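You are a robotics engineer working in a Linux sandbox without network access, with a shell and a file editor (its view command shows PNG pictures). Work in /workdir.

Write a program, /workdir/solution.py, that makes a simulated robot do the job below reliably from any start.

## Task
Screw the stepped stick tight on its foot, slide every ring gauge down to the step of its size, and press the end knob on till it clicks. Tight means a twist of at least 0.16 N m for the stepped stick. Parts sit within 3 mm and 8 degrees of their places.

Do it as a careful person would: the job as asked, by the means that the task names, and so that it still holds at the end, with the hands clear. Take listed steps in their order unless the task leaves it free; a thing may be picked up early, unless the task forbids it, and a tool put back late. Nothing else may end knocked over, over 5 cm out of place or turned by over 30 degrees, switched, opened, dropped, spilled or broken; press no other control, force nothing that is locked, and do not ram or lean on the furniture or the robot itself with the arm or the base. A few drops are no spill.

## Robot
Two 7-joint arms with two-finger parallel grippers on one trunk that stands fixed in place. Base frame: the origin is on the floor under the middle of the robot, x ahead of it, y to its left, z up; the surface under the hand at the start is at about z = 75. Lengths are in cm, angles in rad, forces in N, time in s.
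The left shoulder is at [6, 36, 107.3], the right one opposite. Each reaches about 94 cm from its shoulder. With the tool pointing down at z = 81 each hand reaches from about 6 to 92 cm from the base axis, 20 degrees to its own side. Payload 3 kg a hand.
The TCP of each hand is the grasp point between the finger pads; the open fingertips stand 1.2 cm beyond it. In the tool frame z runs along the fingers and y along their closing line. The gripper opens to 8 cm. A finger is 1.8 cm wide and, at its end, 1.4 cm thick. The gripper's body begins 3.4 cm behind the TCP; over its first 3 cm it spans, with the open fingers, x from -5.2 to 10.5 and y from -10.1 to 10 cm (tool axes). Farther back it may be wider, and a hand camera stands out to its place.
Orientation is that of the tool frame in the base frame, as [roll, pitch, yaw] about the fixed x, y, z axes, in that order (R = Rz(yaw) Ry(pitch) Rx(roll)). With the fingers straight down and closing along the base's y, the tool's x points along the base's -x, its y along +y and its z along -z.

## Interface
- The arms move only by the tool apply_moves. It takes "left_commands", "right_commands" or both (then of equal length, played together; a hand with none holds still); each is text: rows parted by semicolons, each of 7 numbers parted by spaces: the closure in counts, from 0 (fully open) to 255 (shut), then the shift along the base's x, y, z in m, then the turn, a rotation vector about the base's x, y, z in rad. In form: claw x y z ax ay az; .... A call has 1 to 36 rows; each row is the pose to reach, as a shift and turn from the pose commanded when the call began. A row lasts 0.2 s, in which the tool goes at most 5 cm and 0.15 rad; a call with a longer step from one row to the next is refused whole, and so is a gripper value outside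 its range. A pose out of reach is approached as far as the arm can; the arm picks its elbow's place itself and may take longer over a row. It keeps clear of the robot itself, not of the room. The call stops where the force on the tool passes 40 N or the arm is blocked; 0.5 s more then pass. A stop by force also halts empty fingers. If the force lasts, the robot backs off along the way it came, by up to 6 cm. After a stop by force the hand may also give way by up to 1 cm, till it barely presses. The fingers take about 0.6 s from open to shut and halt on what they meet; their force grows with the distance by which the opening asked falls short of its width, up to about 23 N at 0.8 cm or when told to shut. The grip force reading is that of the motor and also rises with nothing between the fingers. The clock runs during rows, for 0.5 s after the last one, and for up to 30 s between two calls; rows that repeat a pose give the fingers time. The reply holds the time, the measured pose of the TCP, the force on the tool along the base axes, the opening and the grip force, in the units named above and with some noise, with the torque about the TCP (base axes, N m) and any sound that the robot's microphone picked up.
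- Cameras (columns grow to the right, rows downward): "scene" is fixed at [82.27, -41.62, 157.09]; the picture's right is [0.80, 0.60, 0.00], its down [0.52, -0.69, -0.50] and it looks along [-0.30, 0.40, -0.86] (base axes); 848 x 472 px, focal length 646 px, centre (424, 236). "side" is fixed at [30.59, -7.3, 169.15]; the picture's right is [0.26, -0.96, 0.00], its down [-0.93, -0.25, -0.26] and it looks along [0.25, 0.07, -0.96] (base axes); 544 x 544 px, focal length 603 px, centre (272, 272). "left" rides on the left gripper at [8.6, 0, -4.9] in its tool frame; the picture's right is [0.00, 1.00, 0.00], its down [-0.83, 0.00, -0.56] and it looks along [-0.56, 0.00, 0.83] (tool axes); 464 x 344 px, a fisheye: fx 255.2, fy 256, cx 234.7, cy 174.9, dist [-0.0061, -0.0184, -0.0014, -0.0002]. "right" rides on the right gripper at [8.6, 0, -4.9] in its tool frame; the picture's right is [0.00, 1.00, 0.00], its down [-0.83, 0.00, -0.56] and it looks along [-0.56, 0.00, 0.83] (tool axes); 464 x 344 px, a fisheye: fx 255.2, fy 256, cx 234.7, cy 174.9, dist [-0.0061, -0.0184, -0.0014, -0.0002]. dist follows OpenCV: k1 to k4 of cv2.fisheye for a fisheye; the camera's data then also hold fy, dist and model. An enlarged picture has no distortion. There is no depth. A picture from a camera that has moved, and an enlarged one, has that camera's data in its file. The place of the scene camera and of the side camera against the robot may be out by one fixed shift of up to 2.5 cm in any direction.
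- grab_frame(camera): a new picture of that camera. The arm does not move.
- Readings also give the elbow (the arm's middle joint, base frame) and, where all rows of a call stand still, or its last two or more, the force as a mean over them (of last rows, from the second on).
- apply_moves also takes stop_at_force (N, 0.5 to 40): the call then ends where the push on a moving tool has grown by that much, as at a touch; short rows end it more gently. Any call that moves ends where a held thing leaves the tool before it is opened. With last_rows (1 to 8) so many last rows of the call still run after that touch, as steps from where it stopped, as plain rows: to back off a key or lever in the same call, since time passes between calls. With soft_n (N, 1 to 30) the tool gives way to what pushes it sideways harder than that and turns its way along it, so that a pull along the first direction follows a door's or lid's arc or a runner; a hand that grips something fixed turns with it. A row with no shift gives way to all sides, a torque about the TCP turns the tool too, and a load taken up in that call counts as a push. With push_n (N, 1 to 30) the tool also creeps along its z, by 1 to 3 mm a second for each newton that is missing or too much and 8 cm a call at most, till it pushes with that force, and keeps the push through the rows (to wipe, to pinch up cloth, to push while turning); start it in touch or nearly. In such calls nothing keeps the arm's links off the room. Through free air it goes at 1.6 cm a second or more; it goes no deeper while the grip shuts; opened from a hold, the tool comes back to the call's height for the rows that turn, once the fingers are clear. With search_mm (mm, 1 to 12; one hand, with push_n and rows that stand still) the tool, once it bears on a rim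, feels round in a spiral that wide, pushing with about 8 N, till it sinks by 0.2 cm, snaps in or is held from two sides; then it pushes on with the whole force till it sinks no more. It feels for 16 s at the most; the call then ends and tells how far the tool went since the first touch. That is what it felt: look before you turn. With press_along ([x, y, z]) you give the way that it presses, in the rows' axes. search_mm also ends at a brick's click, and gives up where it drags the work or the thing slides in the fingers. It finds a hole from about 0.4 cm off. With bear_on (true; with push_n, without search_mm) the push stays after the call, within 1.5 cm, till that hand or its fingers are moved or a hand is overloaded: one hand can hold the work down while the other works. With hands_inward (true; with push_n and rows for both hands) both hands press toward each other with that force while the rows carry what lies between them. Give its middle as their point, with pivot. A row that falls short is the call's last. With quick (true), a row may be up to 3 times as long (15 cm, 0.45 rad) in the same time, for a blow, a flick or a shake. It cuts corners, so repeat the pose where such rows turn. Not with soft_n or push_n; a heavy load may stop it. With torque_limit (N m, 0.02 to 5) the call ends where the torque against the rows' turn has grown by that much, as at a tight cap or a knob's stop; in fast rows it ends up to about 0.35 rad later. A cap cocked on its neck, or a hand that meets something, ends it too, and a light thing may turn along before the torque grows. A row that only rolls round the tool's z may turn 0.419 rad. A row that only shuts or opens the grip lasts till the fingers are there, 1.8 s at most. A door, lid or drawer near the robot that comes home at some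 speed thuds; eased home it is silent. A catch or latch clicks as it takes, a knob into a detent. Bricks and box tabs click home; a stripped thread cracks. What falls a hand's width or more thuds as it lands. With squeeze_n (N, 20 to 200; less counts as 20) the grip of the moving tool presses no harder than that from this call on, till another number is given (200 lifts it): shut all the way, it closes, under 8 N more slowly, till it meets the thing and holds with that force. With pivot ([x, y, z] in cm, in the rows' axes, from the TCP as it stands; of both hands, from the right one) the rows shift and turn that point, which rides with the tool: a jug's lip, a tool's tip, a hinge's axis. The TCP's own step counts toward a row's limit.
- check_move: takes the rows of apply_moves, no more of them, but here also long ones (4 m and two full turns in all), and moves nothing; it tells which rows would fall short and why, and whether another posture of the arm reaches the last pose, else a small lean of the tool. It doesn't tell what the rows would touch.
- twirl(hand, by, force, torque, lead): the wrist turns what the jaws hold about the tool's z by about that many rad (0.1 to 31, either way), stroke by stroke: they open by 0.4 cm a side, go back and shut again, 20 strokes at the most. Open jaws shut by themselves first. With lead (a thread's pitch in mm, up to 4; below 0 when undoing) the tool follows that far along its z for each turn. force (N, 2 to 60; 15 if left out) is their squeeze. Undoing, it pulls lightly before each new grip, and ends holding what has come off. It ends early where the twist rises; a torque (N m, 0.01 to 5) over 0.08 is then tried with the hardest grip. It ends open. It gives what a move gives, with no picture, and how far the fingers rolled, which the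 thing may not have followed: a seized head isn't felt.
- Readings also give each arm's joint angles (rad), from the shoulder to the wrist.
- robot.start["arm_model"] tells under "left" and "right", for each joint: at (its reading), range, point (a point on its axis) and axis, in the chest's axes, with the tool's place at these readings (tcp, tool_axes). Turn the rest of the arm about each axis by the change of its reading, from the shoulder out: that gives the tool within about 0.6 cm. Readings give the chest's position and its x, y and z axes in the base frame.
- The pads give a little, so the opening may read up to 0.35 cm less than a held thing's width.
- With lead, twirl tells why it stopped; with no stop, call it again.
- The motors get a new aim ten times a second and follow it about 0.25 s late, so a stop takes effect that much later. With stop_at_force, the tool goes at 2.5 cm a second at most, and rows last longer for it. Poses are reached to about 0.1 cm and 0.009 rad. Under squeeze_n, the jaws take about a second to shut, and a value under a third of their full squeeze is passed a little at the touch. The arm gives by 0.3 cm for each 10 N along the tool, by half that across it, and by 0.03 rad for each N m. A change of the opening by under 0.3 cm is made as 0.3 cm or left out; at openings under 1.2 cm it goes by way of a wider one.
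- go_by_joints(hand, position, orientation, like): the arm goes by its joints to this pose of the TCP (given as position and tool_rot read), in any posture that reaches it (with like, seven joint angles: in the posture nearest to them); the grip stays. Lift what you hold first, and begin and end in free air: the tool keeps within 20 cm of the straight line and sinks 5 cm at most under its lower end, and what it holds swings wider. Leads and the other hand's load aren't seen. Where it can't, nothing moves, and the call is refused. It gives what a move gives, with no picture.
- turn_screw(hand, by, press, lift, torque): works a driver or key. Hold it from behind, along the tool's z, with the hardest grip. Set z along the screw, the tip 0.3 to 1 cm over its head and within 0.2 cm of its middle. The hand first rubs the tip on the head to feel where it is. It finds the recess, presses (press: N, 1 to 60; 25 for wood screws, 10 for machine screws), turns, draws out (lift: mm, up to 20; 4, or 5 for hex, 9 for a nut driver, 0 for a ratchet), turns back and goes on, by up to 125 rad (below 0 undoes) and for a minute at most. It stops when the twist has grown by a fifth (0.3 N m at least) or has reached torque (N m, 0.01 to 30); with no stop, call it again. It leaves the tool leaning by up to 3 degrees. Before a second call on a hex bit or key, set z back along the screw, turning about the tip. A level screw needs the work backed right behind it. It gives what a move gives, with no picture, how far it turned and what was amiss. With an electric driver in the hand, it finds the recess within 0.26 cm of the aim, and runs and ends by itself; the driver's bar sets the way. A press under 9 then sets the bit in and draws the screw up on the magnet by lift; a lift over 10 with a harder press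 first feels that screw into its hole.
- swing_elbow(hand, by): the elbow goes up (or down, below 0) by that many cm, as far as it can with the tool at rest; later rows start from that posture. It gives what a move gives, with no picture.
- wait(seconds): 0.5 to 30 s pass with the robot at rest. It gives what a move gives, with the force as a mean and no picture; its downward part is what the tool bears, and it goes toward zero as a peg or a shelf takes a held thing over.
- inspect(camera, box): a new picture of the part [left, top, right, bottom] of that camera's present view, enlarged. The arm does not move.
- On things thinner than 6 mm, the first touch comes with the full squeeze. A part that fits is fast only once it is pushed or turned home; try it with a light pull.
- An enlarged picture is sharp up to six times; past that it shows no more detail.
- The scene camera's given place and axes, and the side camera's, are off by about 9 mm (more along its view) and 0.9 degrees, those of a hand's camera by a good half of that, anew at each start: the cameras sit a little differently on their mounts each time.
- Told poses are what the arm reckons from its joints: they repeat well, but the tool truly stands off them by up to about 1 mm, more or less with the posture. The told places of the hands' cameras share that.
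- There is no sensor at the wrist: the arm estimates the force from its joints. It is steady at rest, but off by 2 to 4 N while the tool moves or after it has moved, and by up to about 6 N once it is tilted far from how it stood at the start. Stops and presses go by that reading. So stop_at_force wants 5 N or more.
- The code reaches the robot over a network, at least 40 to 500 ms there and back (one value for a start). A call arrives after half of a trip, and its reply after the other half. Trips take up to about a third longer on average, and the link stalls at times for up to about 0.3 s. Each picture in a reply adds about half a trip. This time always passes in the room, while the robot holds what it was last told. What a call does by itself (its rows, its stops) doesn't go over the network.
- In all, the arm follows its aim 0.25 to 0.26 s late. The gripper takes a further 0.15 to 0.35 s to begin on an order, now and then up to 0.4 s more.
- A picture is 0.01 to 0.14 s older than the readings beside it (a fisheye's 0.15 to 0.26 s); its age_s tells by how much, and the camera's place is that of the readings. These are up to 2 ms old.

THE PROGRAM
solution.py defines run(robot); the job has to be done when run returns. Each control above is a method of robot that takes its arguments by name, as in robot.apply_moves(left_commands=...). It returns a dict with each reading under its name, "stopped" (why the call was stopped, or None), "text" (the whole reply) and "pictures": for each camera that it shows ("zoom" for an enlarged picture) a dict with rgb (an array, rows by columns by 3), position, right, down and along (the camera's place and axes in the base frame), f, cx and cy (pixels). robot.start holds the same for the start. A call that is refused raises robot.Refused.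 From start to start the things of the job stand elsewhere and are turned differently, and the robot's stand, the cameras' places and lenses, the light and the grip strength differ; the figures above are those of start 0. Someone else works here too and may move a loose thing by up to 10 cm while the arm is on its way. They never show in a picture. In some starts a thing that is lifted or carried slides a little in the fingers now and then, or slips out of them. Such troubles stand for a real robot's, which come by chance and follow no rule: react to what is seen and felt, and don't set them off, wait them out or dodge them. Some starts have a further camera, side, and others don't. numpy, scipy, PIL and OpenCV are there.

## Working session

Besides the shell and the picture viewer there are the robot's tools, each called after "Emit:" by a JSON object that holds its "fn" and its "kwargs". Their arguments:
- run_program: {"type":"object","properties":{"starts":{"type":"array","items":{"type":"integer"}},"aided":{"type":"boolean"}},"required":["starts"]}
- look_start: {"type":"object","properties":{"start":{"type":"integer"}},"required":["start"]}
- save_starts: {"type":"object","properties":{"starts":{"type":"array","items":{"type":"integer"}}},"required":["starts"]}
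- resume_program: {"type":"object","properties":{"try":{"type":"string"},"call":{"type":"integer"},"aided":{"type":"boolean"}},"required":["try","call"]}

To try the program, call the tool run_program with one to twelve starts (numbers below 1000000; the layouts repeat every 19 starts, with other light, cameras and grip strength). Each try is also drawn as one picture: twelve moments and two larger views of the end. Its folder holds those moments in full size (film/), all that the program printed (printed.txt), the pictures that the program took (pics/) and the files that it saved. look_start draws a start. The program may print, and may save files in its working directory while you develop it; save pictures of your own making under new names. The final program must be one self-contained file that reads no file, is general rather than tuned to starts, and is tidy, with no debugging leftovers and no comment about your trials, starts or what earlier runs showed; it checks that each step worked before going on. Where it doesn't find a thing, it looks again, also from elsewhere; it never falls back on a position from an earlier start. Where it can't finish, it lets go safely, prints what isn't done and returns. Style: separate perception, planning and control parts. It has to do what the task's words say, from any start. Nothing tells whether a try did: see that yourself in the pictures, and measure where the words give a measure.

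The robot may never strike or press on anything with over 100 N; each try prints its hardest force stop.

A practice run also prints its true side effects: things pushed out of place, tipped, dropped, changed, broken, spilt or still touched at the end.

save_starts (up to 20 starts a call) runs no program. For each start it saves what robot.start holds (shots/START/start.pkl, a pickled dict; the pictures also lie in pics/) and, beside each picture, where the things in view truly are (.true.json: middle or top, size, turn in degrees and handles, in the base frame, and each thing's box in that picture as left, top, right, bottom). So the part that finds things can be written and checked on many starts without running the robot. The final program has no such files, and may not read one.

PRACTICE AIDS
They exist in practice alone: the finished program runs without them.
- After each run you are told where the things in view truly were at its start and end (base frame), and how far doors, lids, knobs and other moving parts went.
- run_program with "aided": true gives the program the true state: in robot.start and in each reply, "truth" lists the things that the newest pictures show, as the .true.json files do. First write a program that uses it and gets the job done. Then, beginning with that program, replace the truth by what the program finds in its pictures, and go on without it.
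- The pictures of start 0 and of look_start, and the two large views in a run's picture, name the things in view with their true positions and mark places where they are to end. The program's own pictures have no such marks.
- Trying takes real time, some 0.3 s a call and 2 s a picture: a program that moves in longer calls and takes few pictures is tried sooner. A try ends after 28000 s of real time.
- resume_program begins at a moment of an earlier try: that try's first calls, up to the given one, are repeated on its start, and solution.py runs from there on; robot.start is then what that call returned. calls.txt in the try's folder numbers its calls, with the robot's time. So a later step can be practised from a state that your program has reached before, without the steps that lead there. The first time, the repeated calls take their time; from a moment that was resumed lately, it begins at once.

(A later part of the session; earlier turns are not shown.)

```bash
cd /workdir/dev; cat p5_fit.py p6_find.py
```

```text
# ======================================================================================================
# Perception: fitting a part to the edges in pictures
# ======================================================================================================

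def expected_edges(part, eye):
    """Where the part should show edges, and the direction off the part at each."""
    shape = part.shape
    if shape is STICK and not part.lies:
        # Upright, its sides mirror the table; only the collar's top and the chamfers stand out.
        return part.visible_rims(eye, [(low, wide) for low, _, wide, narrow in shape.slabs if narrow < wide])
    points, outward = part.silhouette(eye)
    if shape.bore:
        face = shape.length if (eye - part.middle) @ part.axis > 0 else 0.0
        rim, off = part.visible_rims(eye, [(face, shape.radius), (face, shape.bore)])
        far = np.abs((points - part.at(face)) @ part.axis) > 0.01
        points, outward = np.vstack([points[far], rim]), np.vstack([outward[far], off])
    return points, outward


@dataclass
class Edges:
    """Points of a part (in its own frame) with the picture's edges found for them."""
    view: View
    local: np.ndarray
    pixels: np.ndarray
    normals: np.ndarray
    scale: float
    sought: int

    def misses(self, frame, camera):
        """How far each point lies from its edge, in cm at the part."""
        shown = self.view.project(frame.to_world(self.local), camera)
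        return np.sum((shown - self.pixels) * self.normals, axis=1) / self.scale


def outline_strength(view, shape, lines):
    """Along rows of pixels, but for three at each end: how much a place is like the part's edge, and its contrast."""
    colour, like = sample(smooth(view), lines), sample(looks_like(view, shape), lines)
    contrast = np.linalg.norm(colour[:, 4:-2] - colour[:, 2:-4], axis=-1)
    leaving = np.clip(like[:, :-6] + like[:, 1:-5] - like[:, 5:-1] - like[:, 6:], 0, None) / 2
    return contrast / (contrast + np.minimum(25, 0.25 * colour[:, 3:-3].max(axis=-1))) * leaving, contrast


def groove_strength(view, shape, lines):
    """The same for a thin line, dark or bright, within the part."""
    light = np.log(sample(lightness(view), lines) + 0.05)
    before, after = light[:, :-6], light[:, 6:]
    line = np.clip(np.abs(light[:, 3:-3] - (before + after) / 2) - np.abs(after - before) / 2, 0, None)
    return line * sample(looks_dark(view), lines[:, 3:-3]), line


def features(part, eye):
    """What is to be sought of a part: points, the direction across the line at each, and how to tell that line."""
    yield *expected_edges(part, eye), outline_strength
    if part.shape is KNOB:
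        yield *part.visible_rims(eye, [(KNOB_GROOVE, KNOB.radius)], spacing=0.07), groove_strength


def find_edges(view, part, feature, reach, others):
    """Seek a feature in the picture within reach of each place where it is expected and no other part hides it."""
    camera, scale = view.pose, view.scale_at(part.middle)
    points, outward, strength = feature
    pixels = view.project(points, camera)
    normals = unit(view.project(points + 0.02 * outward, camera) - pixels)
    keep = view.inside(pixels, 4)
    for other in others:
        keep &= ~other.hit_by(points, unit(camera.p - points))
    points, pixels, normals = points[keep], pixels[keep], normals[keep]
    if len(points) < 8:
        return None
    span = int(np.ceil(max(2.0, reach * scale)))
    offsets = np.arange(-span - 3, span + 4)
    score, contrast = strength(view, part.shape, pixels[:, None] + offsets[:, None] * normals[:, None])
    score = score * np.exp(-0.5 * (offsets[3:-3] / span) ** 2)
    best, rows = score.argmax(axis=1), np.arange(len(points))
    found = score[rows, best] > 0.04
    padded = np.pad(contrast, ((0, 0), (2, 2)))
    best = best + 1 + np.argmax([padded[rows, best + k] for k in (1, 2, 3)], axis=0)
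    before, peak, after = (padded[rows, best + k] for k in (-1, 0, 1))
    fine = np.clip((after - before) / (2 * np.maximum(2 * peak - before - after, 1e-6)), -1, 1)
    pixels = pixels + (best - 2 - span + fine)[:, None] * normals
    return Edges(view, part.frame.to_local(points[found]), pixels[found], normals[found], scale, len(points))


def fit_part(part, views, reaches, freedom=(1, 1, 1, 0.5, 0.5), others=(), mount=None):
    """Move the part till it lies on the edges in all views, seeking them ever nearer (reaches).

    freedom is how far each of its three shifts and two leans may be off (0: not at all). With a mount, the
    camera's error is fitted along. Gives the part, and the share of its expected edges that were met."""
    first, share = part, 0.0
    spread = np.concatenate([freedom, [0.5, 0.5, 1.0] + [0.012] * 3 if mount else np.zeros(6)])
    free = np.flatnonzero(spread)
    for reach in reaches:
        edges = [e for view in views for feature in features(part, view.pose.p)
                 if (e := find_edges(view, part, feature, reach, others))]
        if sum(len(e.pixels) for e in edges) < 10:
            return part, 0.0
        frame, middle, sideways = part.frame, part.middle, np.array(across(part.axis))
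        so_far = np.concatenate([middle - first.middle, sideways @ (part.axis - first.axis),
                                 mount.error if mount else np.zeros(6)])

        def misses(change):
            lean = turn(np.cross(part.axis, change[3:5] @ sideways))
            moved = Pose(middle + change[:3] + lean @ (frame.p - middle), lean @ frame.R)
            return np.concatenate([e.misses(moved, e.view.mount.correct(e.view.told, change[5:])) for e in edges])

        miss = misses(np.zeros(11))
        J = np.array([(misses(np.eye(11)[k] * 1e-4) - miss) / 1e-4 for k in free]).T
        grain = np.concatenate([np.full(len(e.pixels), max(0.012, 0.7 / e.scale)) for e in edges])
        step = np.zeros(len(free))
        for width in (1.0, 0.5, 0.3, 0.2, 0.2):
            noise = np.maximum(grain, reach * width)
            weight = 0.1 / (1 + ((miss + J @ step) / noise) ** 2) ** 2 / noise ** 2
            step = -np.linalg.solve(J.T @ (J * weight[:, None]) + np.diag(spread[free] ** -2.0),
                                    J.T @ (weight * miss) + so_far[free] / spread[free] ** 2)
        change = np.zeros(11)
        change[free] = step
        part = part.moved(change[:5])
        if mount:
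            mount.error = mount.error + change[5:]
        share = np.sum(np.abs(miss + J @ step) < np.clip(2 * grain, 0.04, 0.1)) / sum(e.sought for e in edges)
    return part, float(share)


def marks_along(stick, view, heights):
    """At each height of a lying stick: how much it shows a line right across, a printed number, and metal."""
    toward = unit(np.cross(stick.axis, np.cross(view.pose.p - stick.middle, stick.axis)))
    front = turn(np.outer(np.linspace(-1.1, 1.1, 31), stick.axis)) @ toward
    radii = np.interp(heights, *STICK.profile.T)
    pixels = view.project(stick.at(heights[:, None, None]) + radii[:, None, None] * front)
    light = np.log(sample(lightness(view), pixels) + 0.05)
    line = np.quantile(np.abs(light - ndimage.median_filter(light, (9, 1))), 0.45, axis=1)
    dark = np.sort(ndimage.grey_closing(light, (15, 1)) - light, axis=1)
    marks = (ndimage.gaussian_filter1d(ramp(line, 0, 0.1), 1.0),
             ndimage.uniform_filter1d(ramp(dark[:, -8:].mean(axis=1) - dark[:, 12], 0, 0.25), 9),
             sample(looks_metal(view), pixels[:, 7:-7]).mean(axis=1))
    return np.where(view.inside(pixels).all(axis=1), marks, np.nan)


def slide_to_shoulders(stick, views, reach):
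    """Move a lying stick along its axis till its shoulders and the numbers under them lie where the views show them.

    Gives the stick, and how plainly these and both ends show there (0 to 1)."""
    heights, shifts = np.arange(-4.0, STICK.length + 4.0, 0.04), np.arange(-reach, reach, 0.04)
    shoulders = COLLAR + STEP * np.arange(1, STEP_COUNT + 1)

    def read(values, places):
        return np.interp(np.add.outer(shifts, places), heights, values)

    steps, ends = [], []
    for view in views:
        line, number, metal = marks_along(stick, view, heights)
        steps.append(read(line, shoulders - 0.05) + read(number, shoulders - 0.36) - read(number, shoulders - 1.1))
        ends += [read(metal, [0.3, 0.8]) - read(metal, [-0.6, -1.1]),
                 read(metal, [13.2, 13.6]) - read(metal, [14.4, 14.9])]
    steps, ends = (np.ma.masked_invalid(np.hstack(rows)).mean(axis=1).filled(0) for rows in (steps, ends))
    score = np.clip(0.1 + 0.7 * steps, 0.05, None) * np.clip(0.3 + ends, 0.1, 1.0)
    return replace(stick, origin=stick.at(shifts[score.argmax()])), float(score.max())

# ======================================================================================================
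# Perception: finding things on the table
# ======================================================================================================

class Grid:
    """Cells over the table: rows run along x, columns along y."""

    CORNER, EXTENT = np.array([24.0, -78.0]), np.array([82.0, 156.0])

    def __init__(self, scale):
        self.scale = scale
        self.shape = tuple((self.EXTENT * scale).astype(int))

    def pixel_of(self, points):
        return ((np.asarray(points)[..., :2] - self.CORNER) * self.scale)[..., ::-1]

    def point_at(self, pixels, height=0.0):
        flat = np.asarray(pixels, float)[..., ::-1] / self.scale + self.CORNER
        return np.concatenate([flat, np.full(flat.shape[:-1] + (1,), TABLE + height)], axis=-1)

    def points(self, height=0.0):
        return self.point_at(np.moveaxis(np.indices(self.shape)[::-1], 0, -1), height)

    def disc(self, radius):
        size = 2 * round(radius * self.scale) + 1
        return cv2.getStructuringElement(cv2.MORPH_ELLIPSE, (size, size))


class Overview:
    """The pictures from one station, laid out on the table's plane. The later ones cover the earlier."""

    grid = Grid(8)

    def __init__(self, views):
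        self.mount, self.eye, self.maps = views[0].mount, views[0].pose.p, {}
        self.rgb = np.zeros(self.grid.shape + (3,), np.float32)
        points = self.grid.points()
        for view in views:
            pixels = view.project(points)
            seen = view.inside(pixels, 2)
            self.rgb[seen] = sample(view.rgb, pixels[seen]) * (USUAL_BRIGHTNESS / table_brightness(view))

    def pixel_of(self, points):
        """Where points above the table show."""
        rays = points - self.eye
        return self.grid.pixel_of(self.eye + rays * (TABLE - self.eye[2]) / rays[..., 2:])

    def point_at(self, pixel, height):
        """The point at a height above the table that shows at a pixel."""
        below = self.grid.point_at(pixel)
        return below + (self.eye - below) * height / (self.eye[2] - TABLE)


def dilated(mask, disc):
    return cv2.dilate(mask.astype(np.uint8), disc) > 0


def eroded(mask, disc):
    return cv2.erode(mask.astype(np.uint8), disc) > 0


def blobs(mask, least):
    """The pixels of each patch of a mask that has at least so many, the largest first."""
    _, labels, stats, _ = cv2.connectedComponentsWithStats(mask.astype(np.uint8))
    found = [np.argwhere(labels[top:top + height, left:left + width] == k)[:, ::-1] + (left, top)
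             for k, (left, top, width, height, area) in enumerate(stats) if k and area >= least]
    return sorted(found, key=len, reverse=True)


def peaks(score, least, apart, count):
    """The best pixels of a score map, so far apart."""
    score, found = np.array(score, np.float32), []
    while len(found) < count and score.max() > least:
        found.append(cv2.minMaxLoc(score)[3])
        cv2.circle(score, found[-1], int(apart), least - 1.0, -1)
    return found


def mean_between(image, inner, outer):
    """For each pixel of an overview's map the mean over the band between two radii about it."""
    reach = int(outer * Overview.grid.scale)
    radius = np.hypot(*np.mgrid[-reach:reach + 1, -reach:reach + 1]) / Overview.grid.scale
    band = ((radius >= inner) & (radius <= outer)).astype(np.float32)
    return cv2.filter2D(image.astype(np.float32), -1, band / band.sum())


@once_per_view
def on_table(overview):
    """Where the table shows, or something small that lies on it."""
    wood = eroded(looks_wooden(overview) > 0.5, overview.grid.disc(0.25))
    labels = ndimage.label(wood)[0]
    table = labels == np.argmax(np.bincount(labels[wood], minlength=2))
    bridged = dilated(table, overview.grid.disc(2.5))
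    bridged[[0, -1]] = bridged[:, [0, -1]] = False
    return eroded(ndimage.binary_fill_holes(bridged), overview.grid.disc(2.2))


def guess_foot(overviews):
    """The dark disc with wood around it."""
    scores = [mean_between(looks_dark(o), 0, 4.5) * mean_between(looks_wooden(o), 5.3, 6.5) * on_table(o)
              for o in overviews]
    overview, score = max(zip(overviews, scores), key=lambda pair: pair[1].max())
    for pixel in peaks(score, 0.35, 1, 1):
        return Part(FOOT, overview.point_at(pixel, 0.5) - 0.5 * UP, UP)
    return None


def guess_ring(overview, ring):
    grid, found = overview.grid, []
    tinted = (has_tint_of(overview, ring) > 0.5) & on_table(overview)
    joined = eroded(dilated(tinted, grid.disc(0.4)), grid.disc(0.4))
    for pixels in blobs(joined, 0.35 * grid.scale ** 2):
        centre, radius = cv2.minEnclosingCircle(pixels.astype(np.float32))
        if 0.55 * ring.radius < radius / grid.scale < ring.radius + 1.0:
            found.append(Part.around(ring, overview.point_at(centre, 0.7), UP))
    return found[:2]


def standing_out(image, radius):
    """By how much a spot of this radius is higher in a map than nearly all that is around it."""
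    patch = mean_between(image, 0, 0.4)
    steps = (circle(radius + 1.0, 12)[:, :2] * Overview.grid.scale).astype(int)
    return mean_between(image, 0, radius) - np.sort([np.roll(patch, step, axis=(0, 1)) for step in steps], axis=0)[-3]


def over_foot(overview, foot, rim):
    places = np.moveaxis(np.indices(overview.grid.shape)[::-1], 0, -1)
    return np.linalg.norm(places - overview.pixel_of(foot.at(0.5)), axis=-1) < (FOOT.radius + rim) * overview.grid.scale


def guess_knob(overview, foot):
    """Small dark grey spots. Over the foot, which is dark too, spots that are darker still."""
    apart = 2.5 * overview.grid.scale
    alone = standing_out(looks_dark(overview), 0.85) * on_table(overview)
    darker = standing_out(-np.log(np.clip(lightness(overview), 0.15, 1.0)), 0.85) * over_foot(overview, foot, 1.5)
    darker *= mean_between(looks_dark(overview), 0, 0.85) > 0.75
    return [Part.around(KNOB, overview.point_at(pixel, height), UP)
            for score, least, height in ((alone, 0.25, 1.0), (darker, 0.12, 1.6))
            for pixel in peaks(score, least, apart, 2)]


def guess_lying_stick(overview, foot):
    """Grey tapering streaks. Over the foot, which is grey too, only what is bright counts."""
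    grey = ramp(off_wood(overview)[0], 0.08, 0.2) * ramp(np.linalg.norm(tint(overview), axis=-1), 0.38, 0.28)
    grey *= ramp(lightness(overview) - 0.7 * over_foot(overview, foot, 0.6), 0.4, 0.7)
    coarse = Grid(overview.grid.scale // 2)
    grey, allowed = (cv2.resize(m.astype(np.float32), coarse.shape[::-1], interpolation=cv2.INTER_AREA)
                     for m in (grey, on_table(overview)))
    x, y = np.mgrid[-9 * coarse.scale:9 * coarse.scale + 1, -9 * coarse.scale:9 * coarse.scale + 1] / coarse.scale
    headings, scores = np.radians(np.arange(0, 360, 6)), []
    for heading in headings:
        height = x * np.cos(heading) + y * np.sin(heading) + STICK.length / 2
        outside = np.abs(y * np.cos(heading) - x * np.sin(heading)) - np.interp(height, *STICK.profile.T)
        outside = np.maximum(outside, np.abs(height - STICK.length / 2) - STICK.length / 2)
        body, around = outside < 0, (outside > 0.4) & (outside < 1.6)
        scores.append(cv2.filter2D(grey, -1, (body / body.sum() - 1.3 * around / around.sum()).astype(np.float32)))
    best = np.argmax(scores, axis=0)
    return [Part.around(STICK, overview.point_at(2 * np.array(pixel) + 0.5, 1.5), level(headings[best[pixel[::-1]]]))
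            for pixel in peaks(np.max(scores, axis=0) * allowed, 0.15, 6 * coarse.scale, 2)]


def guess_standing_stick(overview):
    """The bright top of the collar, with the bright tip where it would show."""
    grid, metal = Grid(4), looks_metal(overview)
    collar, tip = (sample(cv2.dilate(np.maximum(standing_out(metal, radius), 0), overview.grid.disc(leeway)),
                          overview.pixel_of(grid.points(height)))
                   for radius, leeway, height in ((1.6, 0.0, COLLAR), (0.7, 0.8, 13.4)))
    allowed = sample(on_table(overview).astype(np.float32), overview.pixel_of(grid.points()))
    return [Part(STICK, grid.point_at(pixel), UP) for pixel in peaks(collar * tip * allowed, 0.08, 3 * grid.scale, 1)]


def guess(overview, shape, foot):
    """Rough places where a loose part may be, the likeliest first."""
    if shape is STICK:
        return guess_lying_stick(overview, foot) + guess_standing_stick(overview)
    return guess_knob(overview, foot) if shape is KNOB else guess_ring(overview, shape)


def sharpest_views(views, point, radius):
    """For each place of a camera the view that shows a ball about a point largest."""
    best = {}
    for view in sorted(views, key=lambda view: view.focal):
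        if view.inside(view.project(point), radius * view.scale_at(point)):
            best[tuple(np.round(view.told.p))] = view
    return list(best.values())


SETTLING = (0.9, 0.6, 0.35, 0.2, 0.12, 0.08)
EASING = (0.3, 0.25, 0.2, 0.15, 0.12, 0.1, 0.08)
LEVEL = (1, 1, 0, 0, 0)
LOWEST_PROP = 0.68

# Tilt (degrees) and height of the middle of the lying stick, with either end on the table or on something low.
STICK_RESTS = [(96, 1.2), (90, 1.65), (101, 1.7), (85, 2.2), (96, 2.2)]


def lying_stick(rough, tilt, height):
    axis = np.sin(np.radians(tilt)) * unit(rough.axis * (1, 1, 0)) + np.cos(np.radians(tilt)) * UP
    return Part.around(STICK, np.append(rough.middle[:2], TABLE + height), axis)


def is_borne(stick, ground):
    """Whether a lying stick just touches the known ground on both sides of its point of balance."""
    heights = np.linspace(0.1, STICK.length - 0.1, 60)
    line = stick.at(heights[:, None])
    gaps = line[:, 2] - np.interp(heights, *STICK.profile.T) - ground.top_under(line, 0.0)
    return all(abs(gaps[side].min()) < 0.3 for side in (heights < STICK_BALANCE[0], heights > STICK_BALANCE[1]))


def settle_stick(rough, views, others):
    """The lying stick fitted to the views at its height and tilt, and how well it fits."""
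    stick, _ = fit_part(rough, views, SETTLING[:3], (1, 1, 0, 0.2, 0), others)
    stick, _ = slide_to_shoulders(stick, views, 2.4)
    stick, share = fit_part(stick, views, SETTLING[2:], (1, 1, 0, 0.2, 0), others)
    stick, plainness = slide_to_shoulders(stick, views, 0.8)
    return stick, np.sqrt(share * plainness)


def settle(rough, views, others, freedom):
    """A ring or the knob fitted to the views, and how well it fits. Shadows nearby easily lead the knob astray."""
    if rough.shape is not KNOB:
        return fit_part(rough, views, SETTLING, freedom, others)
    knob, share = best_of(fit_part(rough, views, reaches, freedom, others) for reaches in (SETTLING, EASING))
    body = knob.middle + 0.5 * np.vstack([np.eye(3), -np.eye(3)])
    return knob, share * np.mean([sample(looks_dark(view), view.project(body)) for view in views])


def flat_on(ground, part):
    """A part stood upright on what lies under it."""
    top = np.median(ground.top_under(part.middle + circle(0.8 * part.shape.radius, 12), 0.0))
    return Part(part.shape, np.append(part.middle[:2], top), UP)


def out_of_table(part):
    """A part lifted so far that none of it lies under the table's top."""
    depth = TABLE - part.frame.to_world(part.shape.sparse_surface)[:, 2].min()
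    return replace(part, origin=part.origin + max(depth, 0.0) * UP)


def is_sunk(part, ground):
    """Whether a good share of a part would lie within the ground."""
    points = part.frame.to_world(part.shape.sparse_surface)
    return np.mean(points[:, 2] < ground.top_under(points, 0.0) - 0.25) > 0.15


def other_ways_to_lie(rough):
    """How else a ring or the knob may lie about a rough place."""
    lift, leans = (0.0, [(0, 1), (94, 10)]) if rough.shape is KNOB else (0.2, [(0, 1), (30, 6), (60, 6), (88, 4)])
    return [Part.around(rough.shape, rough.middle + lift * UP, turn(np.radians(lean) * way) @ UP)
            for lean, count in leans for way in circle(1.0, count)]


def best_of(fits):
    return max(fits, key=lambda fit: fit[1], default=(None, 0.0))


def fit_near(rough, views, ground, others):
    """How a part lies near a rough place, and how well that fits the views."""
    views = sharpest_views(views, rough.middle, rough.shape.length / 2 + 1.0)
    if not views:
        return rough, 0.0
    if rough.shape is STICK and rough.lies:
        fits = [settle_stick(lying_stick(rough, *rest), views, others) for rest in STICK_RESTS]
        return best_of((stick, share if is_borne(stick, ground) else 0.8 * share) for stick, share in fits)
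    flat = rough
    for _ in range(2):
        flat, share = settle(flat_on(ground, flat), views, others, LEVEL)
    if share > 0.75 or rough.shape is STICK:
        return flat, share
    fits = [settle(way, views, others, (1, 1, 1, 0.5, 0.5)) for way in other_ways_to_lie(rough)]
    other, better = best_of((part, 0.0 if is_sunk(out_of_table(part), ground) else fit) for part, fit in fits)
    propped = other.lies or 2 * other.shape.radius * np.sin(other.tilt) > LOWEST_PROP
    differs = propped or other.middle[2] > flat.middle[2] + 0.5
    return (out_of_table(other), better) if differs and better > share + 0.08 else (flat, share)


def locate(roughs, views, ground, others):
    """The place near any of the rough ones where a part fits the views best, and how well it fits."""
    return best_of(fit_near(rough, views, ground, others) for k, rough in enumerate(roughs)
                   if all(np.linalg.norm(rough.origin - earlier.origin) > 0.6 for earlier in roughs[:k]))
```

```bash
cd /workdir/dev; cat p6_relief.py p6_scene.py
```

```text
# ======================================================================================================
# Perception: how high things stand on the table
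# ======================================================================================================

class Relief:
    """How high things reach above the table, cell by cell. The stand's upright parts keep their exact shape."""

    grid = Grid(5)
    WALL = 150.0

    def __init__(self, heights, stand=()):
        self.heights, self.stand, self.widened = heights, stand, {}

    def cells_of(self, points):
        cells = np.clip(np.rint(self.grid.pixel_of(points)).astype(int), 0, np.array(self.grid.shape[::-1]) - 1)
        return cells[..., 1], cells[..., 0]

    def with_parts(self, parts, stand=()):
        heights = self.heights.copy()
        for part in parts:
            points = part.frame.to_world(part.shape.surface)
            np.maximum.at(heights, self.cells_of(points), points[:, 2] - TABLE)
        return Relief(heights, stand)

    def within(self, margin):
        """For each cell the greatest height within a margin of it."""
        if margin not in self.widened:
            self.widened[margin] = cv2.dilate(self.heights, self.grid.disc(margin))
        return self.widened[margin]

    def top_under(self, points, margin, off_stand=None):
        """The z of the highest thing within a margin of each point; the stand may have a margin of its own."""
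        top = TABLE + self.within(margin)[self.cells_of(points)]
        if self.stand:
            distance = np.linalg.norm((points - self.stand[0].origin)[..., :2], axis=-1) - (off_stand or margin)
            for part in self.stand:
                near = distance < part.shape.radius
                top[near] = np.maximum(top[near], part.origin[2] + part.shape.height_at(distance[near]))
        return top

    def lowest(self, places, rotations, cloud, margin, off_stand=None):
        """For N tool poses the lowest z of the TCP at which a cloud of points (tool frame) clears everything."""
        offsets = cloud.astype(np.float32) @ np.swapaxes(rotations, -1, -2).astype(np.float32)
        points = offsets + np.asarray(places, np.float32)[..., None, :]
        return np.max(self.top_under(points, margin, off_stand) - offsets[..., 2], axis=-1)


def unseen_relief(half_width):
    """What may be there before the first look: things higher than a leaflet, between two walls."""
    beside = np.abs(Relief.grid.points()[..., 1]) > half_width
    return Relief(np.where(beside, Relief.WALL, LEAFLET_TOP + 6).astype(np.float32))


def outside_board(points, sides):
    """How far points (in a board's own frame) lie outside its outline."""
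    return np.max(np.abs(points[..., :2]) - np.array(sides) / 2, axis=-1)


def board_heights(overviews):
    """The heights of the boards, which are found as rectangles of lighter wood."""
    grid = Relief.grid
    tops = grid.points(BOARD_TOP)
    light = np.min([sample(np.where(looks_wooden(o) > 0.5, np.clip(lightness(o), 0.8, 2.0), 9).astype(np.float32),
                           o.pixel_of(tops)) for o in overviews], axis=0)
    light = np.log(np.where(light > 2.0, 1.0, light))
    around = grid.point_at(np.moveaxis(np.mgrid[-65:66, -65:66][::-1], 0, -1)) - grid.point_at([0, 0])
    heights = np.zeros(grid.shape, np.float32)
    for sides, peg_top, pegs in BOARDS:
        finds = []
        for angle in np.radians(np.arange(0, 90 if sides[0] == sides[1] else 180, 1.5)):
            outside = outside_board(around @ turn(angle * UP), sides)
            edge = -np.clip(outside / 0.15, -1, 1) * (np.abs(outside) < 0.8)
            edge = np.where(edge > 0, edge / edge[edge > 0].sum(), edge / -edge[edge < 0].sum())
            _, score, _, pixel = cv2.minMaxLoc(cv2.filter2D(light, -1, edge.astype(np.float32)))
            finds.append((Pose(grid.point_at(pixel), turn(angle * UP)), score))
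        pose, score = best_of(finds)
        if score > 0.2:
            local = pose.to_local(tops)[..., :2]
            board = outside_board(local, sides) < 0.05
            on_peg = np.linalg.norm(local[board][:, None] - pegs, axis=-1).min(axis=1) < PEG_RADIUS + 0.05
            heights[board], light[board] = np.where(on_peg, peg_top, BOARD_TOP), 0.0
    return heights


def free_of_clutter(overview, parts):
    """Where the overview shows the table, a board or one of the parts."""
    grid, known = overview.grid, np.zeros(overview.grid.shape, np.uint8)
    for part in parts:
        pixels = overview.pixel_of(part.frame.to_world(part.shape.sparse_surface))
        cv2.fillConvexPoly(known, cv2.convexHull(np.rint(pixels).astype(np.int32)), 1)
    near_table = dilated(on_table(overview), grid.disc(0.3))
    free = near_table & ((looks_wooden(overview) > 0.5) | dilated(known, grid.disc(0.6)))
    return eroded(dilated(free, grid.disc(0.5)), grid.disc(0.5))


def clutter_heights(overviews, parts):
    """How high all else may be: up to where the table was seen through the air above it.

    Small things are not much higher than wide, and what hides all the table behind it leans back like a leaflet."""
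    grid = Relief.grid
    masks = [free_of_clutter(overview, parts).astype(np.float32) for overview in overviews]
    heights = np.full(grid.shape, LEAFLET_TOP, np.float32)
    for height in (20, 15, 12, 10, 8, 7, 6, 5, 4, 3, 2, 1, 0):
        points = grid.points(height)
        for overview, mask in zip(overviews, masks):
            pixels = overview.pixel_of(points)
            inside = np.all((pixels >= 0) & (pixels < mask.shape[::-1]), axis=-1)
            heights[inside & (sample(mask, pixels) > 0.5)] = height
    bare = heights == 0
    half_width = cv2.dilate(ndimage.distance_transform_edt(~bare).astype(np.float32), grid.disc(4)) / grid.scale
    behind = np.cumsum(bare[::-1], axis=0)[::-1] == 0
    leaning_back = 0.3 + LEAFLET_SLOPE * np.cumsum(behind, axis=0) / grid.scale
    leaning_back = cv2.dilate(leaning_back.astype(np.float32), np.ones((1, 2 * grid.scale + 1)))
    heights = np.minimum(heights, np.where(behind, leaning_back, 3.2 * half_width))
    heights[np.cumsum(bare, axis=0) == 0] = 0
    heights[:, bare.sum(axis=0) < 8 * grid.scale] = Relief.WALL
    return heights

# ======================================================================================================
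# Perception: the whole scene, and checks on the stand
# ======================================================================================================

@dataclass
class Scene:
    """What is where: the foot, the fixed ground, the loose parts by shape, and the parts on the stand."""
    foot: Part
    ground: Relief
    loose: dict
    stand: list

    def place_of(self, shape):
        return Part(shape, self.foot.at(BOSS_TOP + shape.seat), UP)

    def parts(self, *without):
        return [part for part in (self.foot, *self.stand, *self.loose.values()) if part.shape not in without]

    def relief(self, *without):
        return self.ground.with_parts([part for part in self.loose.values() if part.shape not in without],
                                      [part for part in self.stand if part.shape not in without])

    def over_seat(self, shape):
        """How far over its place a part is on the stand; infinite if it is not there."""
        return min((part.origin[2] - self.place_of(shape).origin[2] for part in self.stand if part.shape is shape),
                   default=np.inf)

    def off_foot(self, part):
        """How far a part's middle is from the foot's axis."""
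        return float(np.linalg.norm((part.middle - self.foot.origin)[:2]))


CLOSE_IN = (0.6, 0.35, 0.2, 0.12, 0.08, 0.05)


def least_share(shape):
    """How well a part must fit its pictures to count as found."""
    return {STICK: 0.27, KNOB: 0.45}.get(shape, 0.33)


def overlaps(part, other):
    """Whether a part's middle lies within another part, or in its bore."""
    x, y, z = other.frame.to_local(part.middle)
    return -0.4 < z < other.shape.length + 0.4 and np.hypot(x, y) < other.shape.radius_at(z) + 0.3


def read_scene(stations, foot, stand):
    """The scene from the pictures of each station, given the foot and what is on it."""
    overviews = [Overview(views) for views, _ in stations]
    views = [view for pictures in stations for view in itertools.chain(*pictures)]
    ground = Relief(board_heights(overviews)).with_parts([foot])
    loose = {}
    for shape in LOOSE[len(stand):]:
        known = [*stand, *loose.values()]
        roughs = [rough for overview in overviews for rough in guess(overview, shape, foot)
                  if shape is not KNOB or not any(overlaps(rough, other) for other in known)]
        part, share = locate(roughs, views, ground, [foot, *known])
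        if share > least_share(shape):
            loose[shape] = part
    clutter = clutter_heights(overviews, [foot, *stand, *loose.values()])
    return Scene(foot, Relief(np.maximum(ground.heights, clutter)), loose, stand)


def rough_scene(stations):
    """The foot's rough place and a cautious relief, from cameras whose errors aren't known yet; or None."""
    overviews = [Overview(views) for views, _ in stations]
    foot = guess_foot(overviews)
    if foot is None:
        return None
    roughs = [rough for overview in overviews for shape in LOOSE for rough in guess(overview, shape, foot)[:1]]
    return Scene(foot, Relief(np.maximum(clutter_heights(overviews, [foot, *roughs]), 3.5)), {}, [])


def find_again(part, view, others):
    """A loose part fitted to a close view, and how well it fits."""
    if part.shape is STICK and part.lies:
        return settle_stick(part, [view], others)
    ways = [part, *other_ways_to_lie(part)] if part.shape is KNOB else [part]
    fits = [settle(way, [view], others, (1, 1, 0.05, 0.3, 0.1) if way.tilt else LEVEL) for way in ways]
    part, share = max(fits, key=lambda fit: fit[1] + 0.05 * (fit[0].axis @ part.axis > 0.9))
    return out_of_table(part), share


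def find_in_hand(part, views):
    """A held part fitted to views from that hand's camera, and how well it fits."""
    lean = 0.1 if part.shape is KNOB else 0.3
    return best_of(fit_part(replace(part, origin=part.at(slide)), views, CLOSE_IN, (0.5, 0.5, 0.5, lean, lean))
                   for slide in (0.0, -0.4))


def axis_as_seen(top, views, others):
    """How far sideways the foot or the mounted stick shows from where it is known to be."""
    seen, share = fit_part(top, views, CLOSE_IN[2:], (0.15, 0.15, 0, 0, 0), others)
    shift = seen.origin - top.origin
    return shift if share > 0.15 and np.linalg.norm(shift) < 0.35 else np.zeros(3)


def stick_on_foot(view, scene):
    """How far over its place a side view shows the stick standing on the foot; or None."""
    place = scene.place_of(STICK)
    stick, share = best_of(fit_part(rough, [view], CLOSE_IN[1:4], (0, 0, 0.4, 0.05, 0.05))
                           for rough in (place, replace(place, origin=place.at(0.5))))
    return stick.origin[2] - place.origin[2] if share > least_share(STICK) else None


def facing(part, view, angles):
    """Level directions at these angles from the one that leads from an upright part to the camera."""
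    return turn(np.outer(angles, UP)) @ unit((view.pose.p - part.origin) * (1, 1, 0))


def find_on_stick(view, shape, stick):
    """A ring or the knob fitted to a side view of the upright stick that it may be on, and how well it fits."""
    heights = np.arange(shape.seat - 0.8, STICK.length + 1.0, 0.05)
    skin = stick.at(heights[:, None, None]) + shape.radius * facing(stick, view, np.linspace(-0.9, 0.9, 13))
    like = looks_dark(view) if shape is KNOB else has_tint_of(view, shape)
    lower_edge = np.concatenate([np.full(6, -0.5 / 6), np.full(14, 1 / 14)])
    score = np.correlate(sample(like, view.project(skin)).mean(axis=1), lower_edge)
    rough, lean = Part(shape, stick.at(heights[score.argmax() + 6]), UP), 0.1 if shape.bore else 0.0
    if score.max() < 0.3:
        return rough, 0.0
    return fit_part(rough, [view], CLOSE_IN[1:5], (0.05, 0.05, 0.4, lean, lean), [stick])


def ink_on_stick(view, stick):
    """The printed numbers on the side of the upright stick that faces the camera, unrolled."""
    heights = COLLAR + np.add.outer(STEP * np.arange(4), np.arange(0.3, STEP - 0.15, 0.03))
    radii = np.interp(heights, *STICK.profile.T)[..., None, None]
    pixels = view.project(stick.at(heights[..., None, None]) + radii * facing(stick, view, np.linspace(-1.1, 1.1, 90)))
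    light = np.log(sample(lightness(view), pixels) + 0.05)
    ink = np.clip(ndimage.grey_closing(light, (1, 13, 13)) - light - 0.15, 0, 0.5) * view.inside(pixels)
    return ndimage.gaussian_filter(ink, (0, 3, 2))


def has_turned(before, after, stick):
    """Whether the numbers on the stick have moved between two views from the same place."""
    first, second = (ink_on_stick(view, stick).ravel() for view in (before, after))
    return unit(first) @ unit(second) < 0.75
```

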